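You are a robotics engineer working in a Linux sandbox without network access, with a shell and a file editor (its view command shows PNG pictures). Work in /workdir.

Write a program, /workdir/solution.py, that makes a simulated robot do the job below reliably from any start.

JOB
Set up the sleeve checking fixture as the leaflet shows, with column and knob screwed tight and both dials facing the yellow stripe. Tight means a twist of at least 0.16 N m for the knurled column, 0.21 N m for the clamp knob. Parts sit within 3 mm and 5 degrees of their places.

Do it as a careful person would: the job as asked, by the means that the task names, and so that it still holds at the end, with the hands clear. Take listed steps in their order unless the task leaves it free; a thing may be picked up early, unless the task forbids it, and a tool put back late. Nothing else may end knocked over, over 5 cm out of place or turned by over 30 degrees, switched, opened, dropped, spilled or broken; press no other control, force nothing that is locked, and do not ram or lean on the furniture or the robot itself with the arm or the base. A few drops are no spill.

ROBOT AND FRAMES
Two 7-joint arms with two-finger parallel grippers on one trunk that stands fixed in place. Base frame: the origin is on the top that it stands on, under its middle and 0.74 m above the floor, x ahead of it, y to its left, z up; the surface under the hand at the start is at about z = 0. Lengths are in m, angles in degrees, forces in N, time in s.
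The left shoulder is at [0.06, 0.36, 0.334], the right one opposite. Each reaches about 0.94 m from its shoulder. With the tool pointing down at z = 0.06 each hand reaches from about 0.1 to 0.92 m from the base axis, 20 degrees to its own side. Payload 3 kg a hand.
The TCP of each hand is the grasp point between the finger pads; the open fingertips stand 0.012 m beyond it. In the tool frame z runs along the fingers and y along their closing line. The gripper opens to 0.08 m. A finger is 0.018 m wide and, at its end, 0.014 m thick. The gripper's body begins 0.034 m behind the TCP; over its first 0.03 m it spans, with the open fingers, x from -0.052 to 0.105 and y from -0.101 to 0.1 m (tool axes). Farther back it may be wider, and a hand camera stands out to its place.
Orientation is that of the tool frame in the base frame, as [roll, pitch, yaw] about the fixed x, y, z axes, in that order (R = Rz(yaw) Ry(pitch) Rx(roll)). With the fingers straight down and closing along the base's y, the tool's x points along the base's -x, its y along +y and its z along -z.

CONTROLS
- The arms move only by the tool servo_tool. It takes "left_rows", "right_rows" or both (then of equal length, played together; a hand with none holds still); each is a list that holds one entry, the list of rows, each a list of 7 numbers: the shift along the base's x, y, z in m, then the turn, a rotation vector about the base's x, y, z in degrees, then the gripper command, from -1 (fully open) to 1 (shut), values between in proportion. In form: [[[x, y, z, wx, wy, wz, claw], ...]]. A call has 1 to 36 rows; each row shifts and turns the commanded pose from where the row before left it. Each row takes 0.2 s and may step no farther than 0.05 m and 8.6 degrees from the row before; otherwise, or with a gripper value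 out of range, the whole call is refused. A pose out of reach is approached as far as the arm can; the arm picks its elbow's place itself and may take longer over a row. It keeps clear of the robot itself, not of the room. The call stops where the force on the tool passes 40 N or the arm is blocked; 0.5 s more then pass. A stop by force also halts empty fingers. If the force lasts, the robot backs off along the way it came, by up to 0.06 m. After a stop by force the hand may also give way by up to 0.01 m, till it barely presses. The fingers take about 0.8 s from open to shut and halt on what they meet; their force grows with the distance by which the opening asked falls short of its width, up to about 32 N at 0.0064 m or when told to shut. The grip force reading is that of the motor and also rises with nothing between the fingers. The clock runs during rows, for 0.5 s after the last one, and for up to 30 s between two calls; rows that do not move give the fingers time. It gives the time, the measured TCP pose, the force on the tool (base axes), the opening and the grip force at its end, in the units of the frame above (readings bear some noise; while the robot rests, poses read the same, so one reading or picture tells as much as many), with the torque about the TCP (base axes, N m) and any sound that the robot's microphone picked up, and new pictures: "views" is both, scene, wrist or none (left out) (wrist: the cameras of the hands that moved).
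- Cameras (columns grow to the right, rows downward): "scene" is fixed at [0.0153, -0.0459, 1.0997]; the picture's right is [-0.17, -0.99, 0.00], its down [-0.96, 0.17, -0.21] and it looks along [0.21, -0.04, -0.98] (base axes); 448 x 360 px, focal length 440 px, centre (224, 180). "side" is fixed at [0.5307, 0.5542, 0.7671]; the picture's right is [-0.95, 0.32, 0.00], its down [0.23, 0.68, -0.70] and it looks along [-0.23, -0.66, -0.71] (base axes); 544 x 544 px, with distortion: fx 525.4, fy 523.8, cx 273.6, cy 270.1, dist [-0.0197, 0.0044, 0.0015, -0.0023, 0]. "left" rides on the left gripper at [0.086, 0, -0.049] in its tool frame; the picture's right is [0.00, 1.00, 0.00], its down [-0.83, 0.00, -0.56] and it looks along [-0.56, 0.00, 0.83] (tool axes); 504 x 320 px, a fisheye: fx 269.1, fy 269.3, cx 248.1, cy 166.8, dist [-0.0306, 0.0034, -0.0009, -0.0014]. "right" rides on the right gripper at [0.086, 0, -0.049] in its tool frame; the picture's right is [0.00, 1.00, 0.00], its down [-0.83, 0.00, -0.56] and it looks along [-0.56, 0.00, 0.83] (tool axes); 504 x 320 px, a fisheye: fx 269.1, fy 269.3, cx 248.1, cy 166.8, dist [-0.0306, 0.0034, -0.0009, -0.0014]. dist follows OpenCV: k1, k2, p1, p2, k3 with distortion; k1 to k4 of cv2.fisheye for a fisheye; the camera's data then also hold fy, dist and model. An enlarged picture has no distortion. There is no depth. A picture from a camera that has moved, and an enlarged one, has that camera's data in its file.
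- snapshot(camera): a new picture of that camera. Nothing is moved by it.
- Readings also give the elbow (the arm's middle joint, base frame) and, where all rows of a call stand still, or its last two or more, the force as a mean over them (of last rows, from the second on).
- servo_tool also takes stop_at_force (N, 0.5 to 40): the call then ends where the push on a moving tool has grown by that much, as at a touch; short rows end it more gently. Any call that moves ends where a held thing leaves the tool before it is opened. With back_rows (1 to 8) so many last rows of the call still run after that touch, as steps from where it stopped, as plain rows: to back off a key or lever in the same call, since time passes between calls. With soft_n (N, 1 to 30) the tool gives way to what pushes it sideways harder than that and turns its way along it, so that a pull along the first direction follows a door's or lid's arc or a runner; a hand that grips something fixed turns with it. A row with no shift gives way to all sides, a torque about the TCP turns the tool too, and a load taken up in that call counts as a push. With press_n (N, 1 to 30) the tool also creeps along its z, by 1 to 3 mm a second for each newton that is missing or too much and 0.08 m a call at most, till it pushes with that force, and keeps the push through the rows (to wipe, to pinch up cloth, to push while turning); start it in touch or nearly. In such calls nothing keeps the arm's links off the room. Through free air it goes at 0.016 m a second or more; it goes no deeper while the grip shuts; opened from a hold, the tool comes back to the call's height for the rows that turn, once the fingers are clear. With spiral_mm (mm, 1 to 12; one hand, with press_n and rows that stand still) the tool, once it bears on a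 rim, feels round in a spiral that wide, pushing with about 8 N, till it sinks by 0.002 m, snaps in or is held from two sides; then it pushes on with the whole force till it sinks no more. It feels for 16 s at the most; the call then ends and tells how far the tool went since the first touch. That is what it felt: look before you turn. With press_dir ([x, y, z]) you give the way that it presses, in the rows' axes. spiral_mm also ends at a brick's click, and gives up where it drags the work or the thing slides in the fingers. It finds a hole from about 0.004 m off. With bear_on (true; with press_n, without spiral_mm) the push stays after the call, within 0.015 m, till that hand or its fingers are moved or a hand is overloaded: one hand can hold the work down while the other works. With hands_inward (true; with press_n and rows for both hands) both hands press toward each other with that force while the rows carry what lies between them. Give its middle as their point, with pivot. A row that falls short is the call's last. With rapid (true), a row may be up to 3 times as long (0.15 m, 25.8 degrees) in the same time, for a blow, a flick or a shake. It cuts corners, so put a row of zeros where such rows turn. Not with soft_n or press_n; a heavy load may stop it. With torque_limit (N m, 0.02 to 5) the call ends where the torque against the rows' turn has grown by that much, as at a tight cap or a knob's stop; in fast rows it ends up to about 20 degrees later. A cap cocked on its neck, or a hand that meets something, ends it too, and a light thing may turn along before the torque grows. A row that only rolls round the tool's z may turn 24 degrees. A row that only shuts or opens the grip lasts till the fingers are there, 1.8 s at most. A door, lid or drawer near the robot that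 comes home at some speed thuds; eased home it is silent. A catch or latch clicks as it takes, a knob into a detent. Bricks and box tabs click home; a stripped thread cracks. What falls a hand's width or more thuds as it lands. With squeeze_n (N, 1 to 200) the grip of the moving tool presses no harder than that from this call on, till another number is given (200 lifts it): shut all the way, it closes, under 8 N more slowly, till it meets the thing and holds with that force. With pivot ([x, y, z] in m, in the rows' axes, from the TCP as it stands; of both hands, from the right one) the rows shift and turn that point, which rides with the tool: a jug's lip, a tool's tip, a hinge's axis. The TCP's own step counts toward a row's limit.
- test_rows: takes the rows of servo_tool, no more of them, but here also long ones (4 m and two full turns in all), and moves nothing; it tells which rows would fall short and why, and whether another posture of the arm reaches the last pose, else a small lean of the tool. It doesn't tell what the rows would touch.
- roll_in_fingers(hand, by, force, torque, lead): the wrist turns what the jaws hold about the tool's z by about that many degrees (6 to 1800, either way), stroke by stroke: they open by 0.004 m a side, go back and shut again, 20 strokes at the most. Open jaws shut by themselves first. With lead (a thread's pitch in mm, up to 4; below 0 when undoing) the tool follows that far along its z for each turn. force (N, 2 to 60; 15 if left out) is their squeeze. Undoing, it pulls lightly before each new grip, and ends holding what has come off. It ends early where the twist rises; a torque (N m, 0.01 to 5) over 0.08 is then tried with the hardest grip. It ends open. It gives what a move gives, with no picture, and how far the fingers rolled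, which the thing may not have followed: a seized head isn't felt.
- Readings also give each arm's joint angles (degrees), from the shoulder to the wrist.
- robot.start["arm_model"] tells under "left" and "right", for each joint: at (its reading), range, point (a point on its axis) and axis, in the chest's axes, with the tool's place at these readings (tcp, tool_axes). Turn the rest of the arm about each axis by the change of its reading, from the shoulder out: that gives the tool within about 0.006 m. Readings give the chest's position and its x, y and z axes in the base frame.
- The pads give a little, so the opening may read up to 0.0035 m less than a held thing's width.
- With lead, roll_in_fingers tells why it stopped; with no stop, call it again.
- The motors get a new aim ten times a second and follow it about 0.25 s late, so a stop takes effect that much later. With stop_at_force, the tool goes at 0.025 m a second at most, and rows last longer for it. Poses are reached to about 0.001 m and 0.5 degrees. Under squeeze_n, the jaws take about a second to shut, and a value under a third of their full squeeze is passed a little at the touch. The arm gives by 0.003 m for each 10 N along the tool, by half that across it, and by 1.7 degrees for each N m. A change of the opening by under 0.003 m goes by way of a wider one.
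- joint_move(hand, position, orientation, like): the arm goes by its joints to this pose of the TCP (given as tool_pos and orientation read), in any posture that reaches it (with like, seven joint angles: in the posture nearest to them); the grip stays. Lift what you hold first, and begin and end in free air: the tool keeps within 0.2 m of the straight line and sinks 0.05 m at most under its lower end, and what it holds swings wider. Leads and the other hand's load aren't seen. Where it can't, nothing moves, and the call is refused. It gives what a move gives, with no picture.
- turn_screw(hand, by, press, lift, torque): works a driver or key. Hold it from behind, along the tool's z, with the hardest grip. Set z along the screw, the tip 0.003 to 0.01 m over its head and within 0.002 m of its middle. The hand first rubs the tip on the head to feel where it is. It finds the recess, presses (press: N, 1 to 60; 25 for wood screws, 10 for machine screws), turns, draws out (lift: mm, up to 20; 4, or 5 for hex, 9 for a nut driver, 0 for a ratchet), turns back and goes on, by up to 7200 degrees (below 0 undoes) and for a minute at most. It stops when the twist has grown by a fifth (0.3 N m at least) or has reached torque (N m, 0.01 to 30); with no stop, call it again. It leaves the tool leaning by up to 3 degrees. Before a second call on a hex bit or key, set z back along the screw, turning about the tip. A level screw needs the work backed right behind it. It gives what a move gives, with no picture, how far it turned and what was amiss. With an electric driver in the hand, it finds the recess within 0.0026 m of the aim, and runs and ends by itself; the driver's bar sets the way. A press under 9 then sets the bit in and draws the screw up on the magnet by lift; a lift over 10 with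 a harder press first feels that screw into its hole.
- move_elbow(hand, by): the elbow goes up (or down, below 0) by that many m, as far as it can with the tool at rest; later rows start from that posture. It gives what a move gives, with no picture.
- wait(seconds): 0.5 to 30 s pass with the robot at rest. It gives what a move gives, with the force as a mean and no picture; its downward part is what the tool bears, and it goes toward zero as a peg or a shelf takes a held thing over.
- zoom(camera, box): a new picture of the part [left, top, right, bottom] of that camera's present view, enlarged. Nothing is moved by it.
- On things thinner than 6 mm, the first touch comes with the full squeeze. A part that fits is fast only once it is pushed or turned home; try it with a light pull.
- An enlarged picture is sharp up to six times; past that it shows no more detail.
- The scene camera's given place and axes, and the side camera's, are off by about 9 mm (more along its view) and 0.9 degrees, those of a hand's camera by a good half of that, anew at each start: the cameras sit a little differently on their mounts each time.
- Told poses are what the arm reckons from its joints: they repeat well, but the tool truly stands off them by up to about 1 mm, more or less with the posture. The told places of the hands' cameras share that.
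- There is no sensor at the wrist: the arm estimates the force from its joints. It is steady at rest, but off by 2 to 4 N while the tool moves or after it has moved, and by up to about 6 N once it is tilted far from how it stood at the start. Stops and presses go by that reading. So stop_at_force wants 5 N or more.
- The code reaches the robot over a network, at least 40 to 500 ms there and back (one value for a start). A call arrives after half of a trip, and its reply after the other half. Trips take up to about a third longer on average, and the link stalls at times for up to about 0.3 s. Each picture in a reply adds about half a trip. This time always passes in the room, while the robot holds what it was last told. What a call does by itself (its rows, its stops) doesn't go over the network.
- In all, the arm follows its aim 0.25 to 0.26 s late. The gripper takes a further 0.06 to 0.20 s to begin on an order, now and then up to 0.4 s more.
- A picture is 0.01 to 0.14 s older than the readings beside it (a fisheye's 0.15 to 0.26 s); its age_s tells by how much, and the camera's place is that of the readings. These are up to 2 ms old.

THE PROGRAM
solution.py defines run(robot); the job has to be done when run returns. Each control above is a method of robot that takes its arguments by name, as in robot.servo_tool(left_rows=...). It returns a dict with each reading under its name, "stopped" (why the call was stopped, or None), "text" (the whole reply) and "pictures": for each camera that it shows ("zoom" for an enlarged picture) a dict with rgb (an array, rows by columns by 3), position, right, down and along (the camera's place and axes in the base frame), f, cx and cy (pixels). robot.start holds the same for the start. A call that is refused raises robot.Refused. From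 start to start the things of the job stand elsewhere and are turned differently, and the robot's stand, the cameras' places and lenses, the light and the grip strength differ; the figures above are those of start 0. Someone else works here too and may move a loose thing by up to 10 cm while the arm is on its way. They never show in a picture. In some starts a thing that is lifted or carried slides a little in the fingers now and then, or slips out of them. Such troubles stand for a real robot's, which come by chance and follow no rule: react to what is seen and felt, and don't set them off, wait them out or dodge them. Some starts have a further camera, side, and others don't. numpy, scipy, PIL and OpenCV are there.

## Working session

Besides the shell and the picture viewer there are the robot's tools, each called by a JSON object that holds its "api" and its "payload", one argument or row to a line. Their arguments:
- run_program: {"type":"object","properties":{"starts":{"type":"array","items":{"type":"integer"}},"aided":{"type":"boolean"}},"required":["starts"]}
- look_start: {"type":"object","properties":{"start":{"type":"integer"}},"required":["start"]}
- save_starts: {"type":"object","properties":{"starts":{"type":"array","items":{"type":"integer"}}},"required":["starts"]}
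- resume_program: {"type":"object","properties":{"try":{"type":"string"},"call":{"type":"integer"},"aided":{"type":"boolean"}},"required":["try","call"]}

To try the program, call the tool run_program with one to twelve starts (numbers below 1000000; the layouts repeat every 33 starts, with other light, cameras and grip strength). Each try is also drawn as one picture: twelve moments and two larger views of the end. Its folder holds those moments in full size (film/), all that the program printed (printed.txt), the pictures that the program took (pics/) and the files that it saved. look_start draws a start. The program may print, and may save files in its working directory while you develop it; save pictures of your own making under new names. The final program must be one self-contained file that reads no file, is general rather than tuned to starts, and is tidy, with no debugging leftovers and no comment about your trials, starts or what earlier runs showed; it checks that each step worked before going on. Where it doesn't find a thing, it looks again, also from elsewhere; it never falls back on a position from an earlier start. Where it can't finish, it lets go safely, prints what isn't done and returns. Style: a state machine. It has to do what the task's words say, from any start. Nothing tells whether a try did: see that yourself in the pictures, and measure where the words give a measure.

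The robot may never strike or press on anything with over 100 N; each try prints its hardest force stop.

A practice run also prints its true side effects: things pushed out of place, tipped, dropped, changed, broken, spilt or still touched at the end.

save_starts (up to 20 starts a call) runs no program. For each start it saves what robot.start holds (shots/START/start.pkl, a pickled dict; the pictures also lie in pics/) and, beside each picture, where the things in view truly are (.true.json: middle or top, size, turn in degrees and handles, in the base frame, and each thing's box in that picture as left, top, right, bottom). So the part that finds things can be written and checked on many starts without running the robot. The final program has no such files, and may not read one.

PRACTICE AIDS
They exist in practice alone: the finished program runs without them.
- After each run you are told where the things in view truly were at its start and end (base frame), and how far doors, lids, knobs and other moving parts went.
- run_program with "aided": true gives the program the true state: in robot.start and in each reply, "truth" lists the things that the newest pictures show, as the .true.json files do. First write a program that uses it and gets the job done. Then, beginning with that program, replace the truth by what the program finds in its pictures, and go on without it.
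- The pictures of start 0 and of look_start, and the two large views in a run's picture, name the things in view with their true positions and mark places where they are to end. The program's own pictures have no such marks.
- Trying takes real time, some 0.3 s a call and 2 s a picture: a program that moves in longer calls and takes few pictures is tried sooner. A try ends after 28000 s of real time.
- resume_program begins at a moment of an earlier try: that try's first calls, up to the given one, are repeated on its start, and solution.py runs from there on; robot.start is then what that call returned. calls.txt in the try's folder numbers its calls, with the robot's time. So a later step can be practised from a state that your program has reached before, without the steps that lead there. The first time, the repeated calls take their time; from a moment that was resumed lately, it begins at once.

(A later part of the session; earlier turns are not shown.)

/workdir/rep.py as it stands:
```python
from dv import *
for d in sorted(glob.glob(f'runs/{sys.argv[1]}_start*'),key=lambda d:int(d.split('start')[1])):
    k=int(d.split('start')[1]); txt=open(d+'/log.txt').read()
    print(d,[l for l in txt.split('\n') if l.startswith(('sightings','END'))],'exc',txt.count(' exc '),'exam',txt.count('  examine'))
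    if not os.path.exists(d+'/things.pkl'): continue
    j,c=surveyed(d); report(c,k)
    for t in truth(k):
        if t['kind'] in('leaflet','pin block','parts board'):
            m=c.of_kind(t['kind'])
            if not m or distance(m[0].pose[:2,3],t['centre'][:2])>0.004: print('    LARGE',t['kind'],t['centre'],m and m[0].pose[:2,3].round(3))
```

{"api": "run_program", "payload": {
  "starts": [11,12,13,14,15,16,17,18,19,20,21],
  "aided": true
}}

```text
start 11: the program ran to its end; ended at 360 s after 218 calls; force stops 0; side effects: none; picture: runs/023_start11/film.png
truly, at the start (base frame, m): rest button middle [0.383, 0.124, 0.007], turned 0.0 degrees; rest button middle [0.438, 0.142, 0.012], turned -57.0 degrees; rest button middle [0.295, 0.417, 0.012], turned 118.0 degrees; centring spigot middle [0.369, 0.409, 0.017], turned -57.0 degrees; guide pillar middle [0.31, 0.285, 0.05], turned -87.0 degrees; master sleeve middle [0.424, -0.053, 0.015], turned -162.0 degrees; gauge bridge middle [0.154, -0.073, 0.006], turned -85.0 degrees; thick washer middle [0.564, -0.353, 0.004], turned -149.0 degrees; stem bush middle [0.192, 0.089, 0.01], turned -79.0 degrees; dial gauge middle [0.219, -0.339, 0.011], turned 143.0 degrees; stem bush middle [0.232, -0.003, 0.01], turned 144.0 degrees; dial gauge middle [0.442, -0.169, 0.009], turned -16.0 degrees; knurled column middle [0.215, -0.16, 0.045], turned 51.0 degrees; clamp knob middle [0.334, -0.446, 0.018], turned -178.0 degrees; fixture leaflet middle [0.579, 0.035, 0.133], turned -89.0 degrees; gauge parts board middle [0.352, -0.343, 0.024], turned -86.0 degrees
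truly, at the end (base frame, m): rest button middle [0.383, 0.124, 0.007], turned 0.0 degrees; rest button middle [0.438, 0.142, 0.012], turned -57.0 degrees; rest button middle [0.295, 0.417, 0.012], turned 118.0 degrees; centring spigot middle [0.369, 0.409, 0.017], turned -57.0 degrees; guide pillar middle [0.31, 0.285, 0.05], turned -87.0 degrees; master sleeve middle [0.424, -0.053, 0.015], turned -162.0 degrees; gauge bridge middle [0.154, -0.073, 0.006], turned -85.0 degrees; thick washer middle [0.564, -0.353, 0.004], turned -149.0 degrees; stem bush middle [0.192, 0.089, 0.01], turned -79.0 degrees; dial gauge middle [0.219, -0.339, 0.011], turned 143.0 degrees; stem bush middle [0.232, -0.003, 0.01], turned 144.0 degrees; dial gauge middle [0.442, -0.169, 0.009], turned -16.0 degrees; knurled column middle [0.215, -0.16, 0.045], turned 51.0 degrees; clamp knob middle [0.334, -0.446, 0.018], turned -178.0 degrees; fixture leaflet middle [0.579, 0.035, 0.133], turned -89.0 degrees; pin block middle [0.307, 0.235, 0.01], turned -87.0 degrees

start 12: the program ran to its end; ended at 387 s after 215 calls; force stops 0; side effects: none; picture: runs/023_start12/film.png
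truly, at the start (base frame, m): rest button middle [0.469, 0.064, 0.012], turned 95.0 degrees; rest button middle [0.211, 0.245, 0.012], turned -78.0 degrees; rest button middle [0.429, -0.112, 0.012], turned -157.0 degrees; centring spigot middle [0.548, 0.241, 0.017], turned 67.0 degrees; guide pillar middle [0.345, 0.25, 0.05], turned -90.0 degrees; master sleeve middle [0.452, -0.211, 0.015], turned 156.0 degrees; gauge bridge middle [0.19, -0.183, 0.006], turned -132.0 degrees; thick washer middle [0.473, -0.442, 0.009], turned -53.0 degrees; stem bush middle [0.224, 0.14, 0.01], turned -88.0 degrees; dial gauge middle [0.412, -0.465, 0.024], turned -97.0 degrees; stem bush middle [0.241, -0.05, 0.01], turned -32.0 degrees; dial gauge middle [0.276, -0.542, 0.009], turned -21.0 degrees; knurled column middle [0.19, 0.036, 0.045], turned 1.0 degrees; clamp knob middle [0.329, -0.369, 0.018], turned 135.0 degrees; fixture leaflet middle [0.602, -0.133, 0.133], turned -90.0 degrees; pin block middle [0.34, 0.2, 0.01], turned -90.0 degrees
truly, at the end (base frame, m): rest button middle [0.469, 0.064, 0.012], turned 95.0 degrees; rest button middle [0.211, 0.245, 0.012], turned -78.0 degrees; rest button middle [0.429, -0.112, 0.012], turned -157.0 degrees; centring spigot middle [0.548, 0.241, 0.017], turned 67.0 degrees; guide pillar middle [0.345, 0.25, 0.05], turned -90.0 degrees; master sleeve middle [0.452, -0.211, 0.015], turned 156.0 degrees; gauge bridge middle [0.19, -0.183, 0.006], turned -132.0 degrees; thick washer middle [0.473, -0.442, 0.009], turned -53.0 degrees; stem bush middle [0.224, 0.14, 0.01], turned -88.0 degrees; dial gauge middle [0.412, -0.465, 0.024], turned -97.0 degrees; stem bush middle [0.241, -0.05, 0.01], turned -32.0 degrees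; dial gauge middle [0.276, -0.542, 0.009], turned -21.0 degrees; knurled column middle [0.19, 0.036, 0.045], turned 1.0 degrees; clamp knob middle [0.329, -0.369, 0.018], turned 135.0 degrees; gauge parts board middle [0.345, -0.375, 0.024], turned -90.0 degrees; fixture leaflet middle [0.602, -0.133, 0.133], turned -90.0 degrees

start 13: the program ran to its end; ended at 406 s after 211 calls; force stops 0; side effects: none; picture: runs/023_start13/film.png
truly, at the start (base frame, m): rest button middle [0.432, 0.173, 0.012], turned -163.0 degrees; rest button middle [0.156, 0.076, 0.012], turned -67.0 degrees; rest button middle [0.269, 0.071, 0.012], turned 70.0 degrees; centring spigot middle [0.421, 0.216, 0.019], turned 4.0 degrees; guide pillar middle [0.341, 0.39, 0.05], turned -85.0 degrees; master sleeve middle [0.398, -0.221, 0.023], turned -16.0 degrees; gauge bridge middle [0.198, -0.081, 0.006], turned -129.0 degrees; thick washer middle [0.447, 0.099, 0.004], turned -103.0 degrees; stem bush middle [0.483, 0.238, 0.01], turned 2.0 degrees; dial gauge middle [0.242, -0.238, 0.013], turned 29.0 degrees; stem bush middle [0.323, 0.456, 0.01], turned 86.0 degrees; dial gauge middle [0.314, -0.165, 0.017], turned -71.0 degrees; knurled column middle [0.086, -0.222, 0.045], turned -63.0 degrees; clamp knob middle [0.397, -0.322, 0.018], turned -86.0 degrees; fixture leaflet middle [0.614, 0.07, 0.133], turned -90.0 degrees; gauge parts board middle [0.375, -0.27, 0.024], turned -92.0 degrees
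truly, at the end (base frame, m): rest button middle [0.432, 0.173, 0.012], turned -163.0 degrees; rest button middle [0.156, 0.076, 0.012], turned -67.0 degrees; rest button middle [0.269, 0.071, 0.012], turned 70.0 degrees; centring spigot middle [0.421, 0.216, 0.019], turned 4.0 degrees; guide pillar middle [0.341, 0.39, 0.05], turned -85.0 degrees; master sleeve middle [0.398, -0.221, 0.023], turned -16.0 degrees; gauge bridge middle [0.198, -0.081, 0.006], turned -129.0 degrees; thick washer middle [0.447, 0.099, 0.004], turned -103.0 degrees; stem bush middle [0.483, 0.238, 0.01], turned 2.0 degrees; dial gauge middle [0.242, -0.238, 0.013], turned 29.0 degrees; stem bush middle [0.323, 0.456, 0.01], turned 86.0 degrees; dial gauge middle [0.314, -0.165, 0.017], turned -71.0 degrees; knurled column middle [0.086, -0.222, 0.045], turned -63.0 degrees; clamp knob middle [0.397, -0.322, 0.018], turned -86.0 degrees; gauge parts board middle [0.375, -0.27, 0.024], turned -92.0 degrees

start 14: the program ran to its end; ended at 425 s after 234 calls; force stops 0; side effects: none; picture: runs/023_start14/film.png
truly, at the start (base frame, m): rest button middle [0.223, 0.312, 0.012], turned -47.0 degrees; rest button middle [0.19, 0.116, 0.012], turned 51.0 degrees; rest button middle [0.223, 0.1, 0.012], turned 7.0 degrees; centring spigot middle [0.087, 0.137, 0.017], turned 106.0 degrees; guide pillar middle [0.365, 0.383, 0.05], turned -90.0 degrees; master sleeve middle [0.246, -0.401, 0.015], turned -91.0 degrees; gauge bridge middle [0.137, -0.14, 0.015], turned 6.0 degrees; thick washer middle [0.453, -0.373, 0.004], turned 83.0 degrees; stem bush middle [0.442, 0.186, 0.01], turned -112.0 degrees; dial gauge middle [0.199, -0.064, 0.017], turned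 42.0 degrees; stem bush middle [0.336, 0.468, 0.01], turned 38.0 degrees; dial gauge middle [0.188, -0.03, 0.024], turned 31.0 degrees; knurled column middle [0.234, 0.048, 0.045], turned -13.0 degrees; clamp knob middle [0.527, -0.223, 0.01], turned 24.0 degrees; fixture leaflet middle [0.614, 0.07, 0.133], turned -90.0 degrees; pin block middle [0.36, 0.333, 0.01], turned -90.0 degrees
truly, at the end (base frame, m): rest button middle [0.223, 0.312, 0.012], turned -47.0 degrees; rest button middle [0.19, 0.116, 0.012], turned 51.0 degrees; rest button middle [0.223, 0.1, 0.012], turned 7.0 degrees; centring spigot middle [0.087, 0.137, 0.017], turned 106.0 degrees; guide pillar middle [0.365, 0.383, 0.05], turned -90.0 degrees; master sleeve middle [0.246, -0.401, 0.015], turned -91.0 degrees; gauge bridge middle [0.137, -0.14, 0.015], turned 6.0 degrees; thick washer middle [0.453, -0.373, 0.004], turned 83.0 degrees; stem bush middle [0.442, 0.186, 0.01], turned -112.0 degrees; dial gauge middle [0.199, -0.064, 0.017], turned 42.0 degrees; stem bush middle [0.336, 0.468, 0.01], turned 38.0 degrees; dial gauge middle [0.188, -0.03, 0.024], turned 31.0 degrees; knurled column middle [0.234, 0.048, 0.045], turned -13.0 degrees; clamp knob middle [0.527, -0.223, 0.01], turned 24.0 degrees; gauge parts board middle [0.272, -0.198, 0.024], turned -98.0 degrees; fixture leaflet middle [0.614, 0.07, 0.133], turned -90.0 degrees

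start 15: the program ran to its end; ended at 390 s after 217 calls; force stops 0; side effects: none; picture: runs/023_start15/film.png
truly, at the start (base frame, m): rest button middle [0.158, 0.202, 0.012], turned -37.0 degrees; rest button middle [0.159, 0.092, 0.012], turned 163.0 degrees; rest button middle [0.216, 0.502, 0.012], turned 121.0 degrees; centring spigot middle [0.415, 0.47, 0.019], turned -2.0 degrees; guide pillar middle [0.346, 0.389, 0.05], turned -94.0 degrees; master sleeve middle [0.331, -0.192, 0.023], turned 61.0 degrees; gauge bridge middle [0.203, -0.266, 0.012], turned -112.0 degrees; thick washer middle [0.429, -0.068, 0.004], turned 114.0 degrees; stem bush middle [0.503, 0.378, 0.01], turned -99.0 degrees; dial gauge middle [0.494, -0.209, 0.009], turned -3.0 degrees; stem bush middle [0.139, 0.142, 0.01], turned -147.0 degrees; dial gauge middle [0.333, -0.326, 0.017], turned 12.0 degrees; knurled column middle [0.202, 0.053, 0.045], turned 132.0 degrees; clamp knob middle [0.201, -0.424, 0.01], turned 172.0 degrees; fixture leaflet middle [0.604, 0.064, 0.133], turned -87.0 degrees; gauge parts board middle [0.345, -0.225, 0.024], turned -90.0 degrees
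truly, at the end (base frame, m): rest button middle [0.158, 0.202, 0.012], turned -37.0 degrees; rest button middle [0.159, 0.092, 0.012], turned 163.0 degrees; rest button middle [0.216, 0.502, 0.012], turned 121.0 degrees; centring spigot middle [0.415, 0.47, 0.019], turned -2.0 degrees; guide pillar middle [0.346, 0.389, 0.05], turned -94.0 degrees; master sleeve middle [0.331, -0.192, 0.023], turned 61.0 degrees; gauge bridge middle [0.203, -0.266, 0.012], turned -112.0 degrees; thick washer middle [0.429, -0.068, 0.004], turned 114.0 degrees; stem bush middle [0.503, 0.378, 0.01], turned -99.0 degrees; dial gauge middle [0.494, -0.209, 0.009], turned -3.0 degrees; stem bush middle [0.139, 0.142, 0.01], turned -147.0 degrees; dial gauge middle [0.333, -0.326, 0.017], turned 12.0 degrees; knurled column middle [0.202, 0.053, 0.045], turned 132.0 degrees; clamp knob middle [0.201, -0.424, 0.01], turned 172.0 degrees; pin block middle [0.338, 0.339, 0.01], turned -94.0 degrees

start 16: the program ran to its end; ended at 396 s after 226 calls; force stops 0; side effects: none; picture: runs/023_start16/film.png
truly, at the start (base frame, m): rest button middle [0.527, 0.494, 0.012], turned 122.0 degrees; rest button middle [0.471, 0.385, 0.012], turned 122.0 degrees; rest button middle [0.206, 0.371, 0.012], turned -167.0 degrees; centring spigot middle [0.2, 0.543, 0.017], turned -111.0 degrees; guide pillar middle [0.345, 0.5, 0.05], turned -90.0 degrees; master sleeve middle [0.346, -0.303, 0.015], turned 94.0 degrees; gauge bridge middle [0.198, 0.194, 0.006], turned 100.0 degrees; thick washer middle [0.084, -0.082, 0.004], turned -73.0 degrees; stem bush middle [0.464, 0.3, 0.01], turned 171.0 degrees; dial gauge middle [0.447, 0.063, 0.009], turned 16.0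 degrees; stem bush middle [0.272, 0.323, 0.01], turned -12.0 degrees; dial gauge middle [0.381, -0.271, 0.011], turned 38.0 degrees; knurled column middle [0.464, -0.039, 0.053], turned 25.0 degrees; clamp knob middle [0.583, -0.18, 0.01], turned -138.0 degrees; fixture leaflet middle [0.614, 0.17, 0.133], turned -90.0 degrees; pin block middle [0.34, 0.45, 0.01], turned -90.0 degrees
truly, at the end (base frame, m): rest button middle [0.527, 0.494, 0.012], turned 122.0 degrees; rest button middle [0.471, 0.385, 0.012], turned 122.0 degrees; rest button middle [0.206, 0.371, 0.012], turned -167.0 degrees; centring spigot middle [0.2, 0.543, 0.017], turned -111.0 degrees; guide pillar middle [0.345, 0.5, 0.05], turned -90.0 degrees; master sleeve middle [0.346, -0.303, 0.015], turned 94.0 degrees; gauge bridge middle [0.198, 0.194, 0.006], turned 100.0 degrees; thick washer middle [0.084, -0.082, 0.004], turned -73.0 degrees; stem bush middle [0.464, 0.3, 0.01], turned 171.0 degrees; dial gauge middle [0.447, 0.063, 0.009], turned 16.0 degrees; stem bush middle [0.272, 0.323, 0.01], turned -12.0 degrees; dial gauge middle [0.381, -0.271, 0.011], turned 38.0 degrees; knurled column middle [0.464, -0.039, 0.053], turned 25.0 degrees; clamp knob middle [0.583, -0.18, 0.01], turned -138.0 degrees; gauge parts board middle [0.345, -0.125, 0.024], turned -90.0 degrees; fixture leaflet middle [0.614, 0.17, 0.133], turned -90.0 degrees

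start 17: the program ran to its end; ended at 469 s after 265 calls; force stops 0; side effects: none; picture: runs/023_start17/film.png
truly, at the start (base frame, m): rest button middle [0.136, -0.028, 0.012], turned 111.0 degrees; rest button middle [0.461, 0.057, 0.007], turned 94.0 degrees; rest button middle [0.557, 0.182, 0.012], turned -110.0 degrees; centring spigot middle [0.48, 0.182, 0.017], turned 175.0 degrees; guide pillar middle [0.345, 0.2, 0.05], turned -90.0 degrees; master sleeve middle [0.084, -0.474, 0.015], turned 129.0 degrees; gauge bridge middle [0.228, -0.324, 0.014], turned -168.0 degrees; thick washer middle [0.193, -0.201, 0.004], turned 21.0 degrees; stem bush middle [0.222, -0.058, 0.01], turned 11.0 degrees; dial gauge middle [0.353, -0.265, 0.014], turned 94.0 degrees; stem bush middle [0.148, 0.116, 0.01], turned 77.0 degrees; dial gauge middle [0.526, -0.396, 0.009], turned 33.0 degrees; knurled column middle [0.412, -0.596, 0.013], turned -1.0 degrees; clamp knob middle [0.424, -0.319, 0.018], turned 162.0 degrees; fixture leaflet middle [0.604, -0.1, 0.133], turned -90.0 degrees; pin block middle [0.34, 0.15, 0.01], turned -90.0 degrees
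truly, at the end (base frame, m): rest button middle [0.136, -0.028, 0.012], turned 111.0 degrees; rest button middle [0.461, 0.057, 0.007], turned 94.0 degrees; rest button middle [0.557, 0.182, 0.012], turned -110.0 degrees; centring spigot middle [0.48, 0.182, 0.017], turned 175.0 degrees; guide pillar middle [0.345, 0.2, 0.05], turned -90.0 degrees; master sleeve middle [0.084, -0.474, 0.015], turned 129.0 degrees; gauge bridge middle [0.228, -0.324, 0.014], turned -168.0 degrees; thick washer middle [0.193, -0.201, 0.004], turned 21.0 degrees; stem bush middle [0.222, -0.058, 0.01], turned 11.0 degrees; dial gauge middle [0.353, -0.265, 0.014], turned 94.0 degrees; stem bush middle [0.148, 0.116, 0.01], turned 77.0 degrees; dial gauge middle [0.526, -0.396, 0.009], turned 33.0 degrees; knurled column middle [0.412, -0.596, 0.013], turned -1.0 degrees; clamp knob middle [0.424, -0.319, 0.018], turned 162.0 degrees; gauge parts board middle [0.345, -0.425, 0.024], turned -90.0 degrees

start 18: the program ran to its end; ended at 359 s after 206 calls; force stops 0; side effects: none; picture: runs/023_start18/film.png
truly, at the start (base frame, m): rest button middle [0.215, 0.033, 0.012], turned 92.0 degrees; rest button middle [0.544, 0.352, 0.012], turned -113.0 degrees; rest button middle [0.454, 0.116, 0.012], turned 45.0 degrees; centring spigot middle [0.234, 0.196, 0.017], turned 177.0 degrees; guide pillar middle [0.358, 0.409, 0.05], turned -93.0 degrees; master sleeve middle [0.081, -0.093, 0.015], turned 54.0 degrees; gauge bridge middle [0.214, -0.311, 0.011], turned -90.0 degrees; thick washer middle [0.424, -0.388, 0.004], turned -53.0 degrees; stem bush middle [0.151, 0.283, 0.01], turned -92.0 degrees; dial gauge middle [0.368, -0.035, 0.031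], turned -135.0 degrees; stem bush middle [0.426, 0.041, 0.01], turned 102.0 degrees; dial gauge middle [0.44, -0.071, 0.009], turned 62.0 degrees; knurled column middle [0.333, -0.188, 0.053], turned -23.0 degrees; clamp knob middle [0.517, -0.242, 0.01], turned 134.0 degrees; fixture leaflet middle [0.603, 0.09, 0.133], turned -90.0 degrees; gauge parts board middle [0.345, -0.225, 0.024], turned -90.0 degrees
truly, at the end (base frame, m): rest button middle [0.215, 0.033, 0.012], turned 92.0 degrees; rest button middle [0.544, 0.352, 0.012], turned -113.0 degrees; rest button middle [0.454, 0.116, 0.012], turned 45.0 degrees; centring spigot middle [0.234, 0.196, 0.017], turned 177.0 degrees; guide pillar middle [0.358, 0.409, 0.05], turned -93.0 degrees; master sleeve middle [0.081, -0.093, 0.015], turned 54.0 degrees; gauge bridge middle [0.214, -0.311, 0.011], turned -90.0 degrees; thick washer middle [0.424, -0.388, 0.004], turned -53.0 degrees; stem bush middle [0.151, 0.283, 0.01], turned -92.0 degrees; dial gauge middle [0.368, -0.035, 0.031], turned -135.0 degrees; stem bush middle [0.426, 0.041, 0.01], turned 102.0 degrees; dial gauge middle [0.44, -0.071, 0.009], turned 62.0 degrees; knurled column middle [0.333, -0.188, 0.053], turned -23.0 degrees; clamp knob middle [0.517, -0.242, 0.01], turned 134.0 degrees; fixture leaflet middle [0.603, 0.09, 0.133], turned -90.0 degrees; gauge parts board middle [0.345, -0.225, 0.024], turned -90.0 degrees

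start 19: the program ran to its end; ended at 408 s after 221 calls; force stops 0; side effects: none; picture: runs/023_start19/film.png
truly, at the start (base frame, m): rest button middle [0.184, 0.245, 0.012], turned 137.0 degrees; rest button middle [0.212, 0.149, 0.012], turned 142.0 degrees; rest button middle [0.495, 0.225, 0.012], turned -53.0 degrees; centring spigot middle [0.201, -0.033, 0.017], turned -111.0 degrees; guide pillar middle [0.347, 0.289, 0.05], turned -95.0 degrees; master sleeve middle [0.37, -0.241, 0.021], turned 40.0 degrees; gauge bridge middle [0.176, -0.129, 0.006], turned -153.0 degrees; thick washer middle [0.284, -0.311, 0.012], turned 97.0 degrees; stem bush middle [0.214, 0.079, 0.01], turned -70.0 degrees; dial gauge middle [0.341, -0.328, 0.017], turned -158.0 degrees; stem bush middle [0.452, 0.049, 0.01], turned -30.0 degrees; dial gauge middle [0.33, -0.525, 0.009], turned -84.0 degrees; knurled column middle [0.497, -0.288, 0.045], turned -85.0 degrees; clamp knob middle [0.18, -0.415, 0.018], turned -132.0 degrees; fixture leaflet middle [0.614, -0.03, 0.133], turned -90.0 degrees; gauge parts board middle [0.303, -0.357, 0.024], turned -107.0 degrees
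truly, at the end (base frame, m): rest button middle [0.184, 0.245, 0.012], turned 137.0 degrees; rest button middle [0.212, 0.149, 0.012], turned 142.0 degrees; rest button middle [0.495, 0.225, 0.012], turned -53.0 degrees; centring spigot middle [0.201, -0.033, 0.017], turned -111.0 degrees; guide pillar middle [0.347, 0.289, 0.05], turned -95.0 degrees; master sleeve middle [0.37, -0.241, 0.021], turned 40.0 degrees; gauge bridge middle [0.176, -0.129, 0.006], turned -153.0 degrees; thick washer middle [0.284, -0.311, 0.012], turned 97.0 degrees; stem bush middle [0.214, 0.079, 0.01], turned -70.0 degrees; dial gauge middle [0.341, -0.328, 0.017], turned -158.0 degrees; stem bush middle [0.452, 0.049, 0.01], turned -30.0 degrees; dial gauge middle [0.33, -0.525, 0.009], turned -84.0 degrees; knurled column middle [0.497, -0.288, 0.045], turned -85.0 degrees; clamp knob middle [0.18, -0.415, 0.018], turned -132.0 degrees; pin block middle [0.338, 0.24, 0.01], turned -95.0 degrees; fixture leaflet middle [0.614, -0.03, 0.133], turned -90.0 degrees

start 20: the program ran to its end; ended at 417 s after 238 calls; force stops 0; side effects: none; picture: runs/023_start20/film.png
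truly, at the start (base frame, m): rest button middle [0.236, 0.302, 0.012], turned 157.0 degrees; rest button middle [0.357, 0.194, 0.018], turned 66.0 degrees; rest button middle [0.138, 0.1, 0.012], turned -7.0 degrees; centring spigot middle [0.341, 0.492, 0.017], turned -159.0 degrees; guide pillar middle [0.381, 0.379, 0.05], turned -88.0 degrees; master sleeve middle [0.277, -0.167, 0.023], turned 51.0 degrees; gauge bridge middle [0.181, -0.04, 0.006], turned -29.0 degrees; thick washer middle [0.562, -0.219, 0.004], turned 62.0 degrees; stem bush middle [0.223, 0.176, 0.01], turned -142.0 degrees; dial gauge middle [0.181, -0.198, 0.025], turned -57.0 degrees; stem bush middle [0.236, 0.253, 0.01], turned 146.0 degrees; dial gauge middle [0.509, -0.165, 0.009], turned 73.0 degrees; knurled column middle [0.462, 0.045, 0.045], turned 107.0 degrees; clamp knob middle [0.608, -0.158, 0.01], turned 80.0 degrees; fixture leaflet middle [0.61, 0.112, 0.133], turned -91.0 degrees; pin block middle [0.378, 0.329, 0.01], turned -88.0 degrees
truly, at the end (base frame, m): rest button middle [0.236, 0.302, 0.012], turned 157.0 degrees; rest button middle [0.357, 0.194, 0.018], turned 66.0 degrees; rest button middle [0.138, 0.1, 0.012], turned -7.0 degrees; centring spigot middle [0.341, 0.492, 0.017], turned -159.0 degrees; guide pillar middle [0.381, 0.379, 0.05], turned -88.0 degrees; master sleeve middle [0.277, -0.167, 0.023], turned 51.0 degrees; gauge bridge middle [0.181, -0.04, 0.006], turned -29.0 degrees; thick washer middle [0.562, -0.219, 0.004], turned 62.0 degrees; stem bush middle [0.223, 0.176, 0.01], turned -142.0 degrees; dial gauge middle [0.181, -0.198, 0.025], turned -57.0 degrees; stem bush middle [0.236, 0.253, 0.01], turned 146.0 degrees; dial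 gauge middle [0.509, -0.165, 0.009], turned 73.0 degrees; knurled column middle [0.462, 0.045, 0.045], turned 107.0 degrees; clamp knob middle [0.608, -0.158, 0.01], turned 80.0 degrees; pin block middle [0.378, 0.329, 0.01], turned -88.0 degrees; fixture leaflet middle [0.61, 0.112, 0.133], turned -91.0 degrees

start 21: the program ran to its end; ended at 355 s after 210 calls; force stops 0; side effects: none; picture: runs/023_start21/film.png
truly, at the start (base frame, m): rest button middle [0.456, 0.111, 0.012], turned 77.0 degrees; rest button middle [0.374, 0.241, 0.012], turned 38.0 degrees; rest button middle [0.254, 0.056, 0.012], turned -158.0 degrees; centring spigot middle [0.228, 0.106, 0.017], turned -148.0 degrees; guide pillar middle [0.386, 0.434, 0.05], turned -106.0 degrees; master sleeve middle [0.462, -0.036, 0.015], turned 25.0 degrees; gauge bridge middle [0.183, -0.214, 0.015], turned 45.0 degrees; thick washer middle [0.44, -0.379, 0.004], turned 51.0 degrees; stem bush middle [0.425, 0.192, 0.01], turned 117.0 degrees; dial gauge middle [0.473, 0.037, 0.009], turned 92.0 degrees; stem bush middle [0.14, 0.129, 0.01], turned -137.0 degrees; dial gauge middle [0.364, -0.133, 0.017], turned -36.0 degrees; knurled column middle [0.582, -0.186, 0.045], turned 26.0 degrees; clamp knob middle [0.243, -0.005, 0.01], turned 1.0 degrees; fixture leaflet middle [0.615, 0.07, 0.133], turned -90.0 degrees; gauge parts board middle [0.345, -0.225, 0.024], turned -90.0 degrees
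truly, at the end (base frame, m): rest button middle [0.456, 0.111, 0.012], turned 77.0 degrees; rest button middle [0.374, 0.241, 0.012], turned 38.0 degrees; rest button middle [0.254, 0.056, 0.012], turned -158.0 degrees; centring spigot middle [0.228, 0.106, 0.017], turned -148.0 degrees; guide pillar middle [0.386, 0.434, 0.05], turned -106.0 degrees; master sleeve middle [0.462, -0.036, 0.015], turned 25.0 degrees; gauge bridge middle [0.183, -0.214, 0.015], turned 45.0 degrees; thick washer middle [0.44, -0.379, 0.004], turned 51.0 degrees; stem bush middle [0.425, 0.192, 0.01], turned 117.0 degrees; dial gauge middle [0.473, 0.037, 0.009], turned 92.0 degrees; stem bush middle [0.14, 0.129, 0.01], turned -137.0 degrees; dial gauge middle [0.364, -0.133, 0.017], turned -36.0 degrees; knurled column middle [0.582, -0.186, 0.045], turned 26.0 degrees; clamp knob middle [0.243, -0.005, 0.01], turned 1.0 degrees; fixture leaflet middle [0.615, 0.07, 0.133], turned -90.0 degrees; pin block middle [0.367, 0.387, 0.01], turned -106.0 degrees
```

```bash
cd /workdir && timeout 300 python3 rep.py 023
```

```text
runs/023_start11 ['sightings [4, 1, 1, 1, 4, 1, 1, 1]', 'END 529'] exc 0 exam 15
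runs/023_start12 ['sightings [4, 1, 1, 1, 4, 1, 1, 1]', 'END 513'] exc 0 exam 14
runs/023_start13 ['sightings [4, 1, 1, 1, 4, 1, 1, 1]', 'END 526'] exc 0 exam 14
runs/023_start14 ['sightings [4, 1, 1, 1, 4, 1, 1, 1]', 'END 545'] exc 0 exam 15
runs/023_start15 ['sightings [4, 1, 1, 1, 4, 1, 1, 1]', 'END 539'] exc 0 exam 14
runs/023_start16 ['sightings [4, 1, 1, 1, 4, 1, 1, 1]', 'END 541'] exc 0 exam 14
runs/023_start17 ['sightings [4, 1, 1, 1, 4, 1, 1, 1]', 'END 587'] exc 0 exam 18
    button [0.461, 0.057, 0.007] 90 MISSING
    FALSE button [ 0.299 -0.176  0.031] 0.0
    LARGE leaflet [0.604, -0.1, 0.133] [ 0.605 -0.109]
runs/023_start18 ['sightings [4, 1, 1, 1, 4, 1, 1, 1]', 'END 493'] exc 0 exam 14
runs/023_start19 ['sightings [4, 1, 1, 1, 4, 1, 1, 1]', 'END 540'] exc 0 exam 14
runs/023_start20 ['sightings [4, 1, 1, 1, 4, 1, 1, 1]', 'END 550'] exc 0 exam 16
    knob [0.608, -0.158, 0.01] 0 err [-1.9 -0.7  3.5] tilt 2
runs/023_start21 ['sightings [4, 1, 1, 1, 4, 1, 1, 1]', 'END 517'] exc 0 exam 14
```

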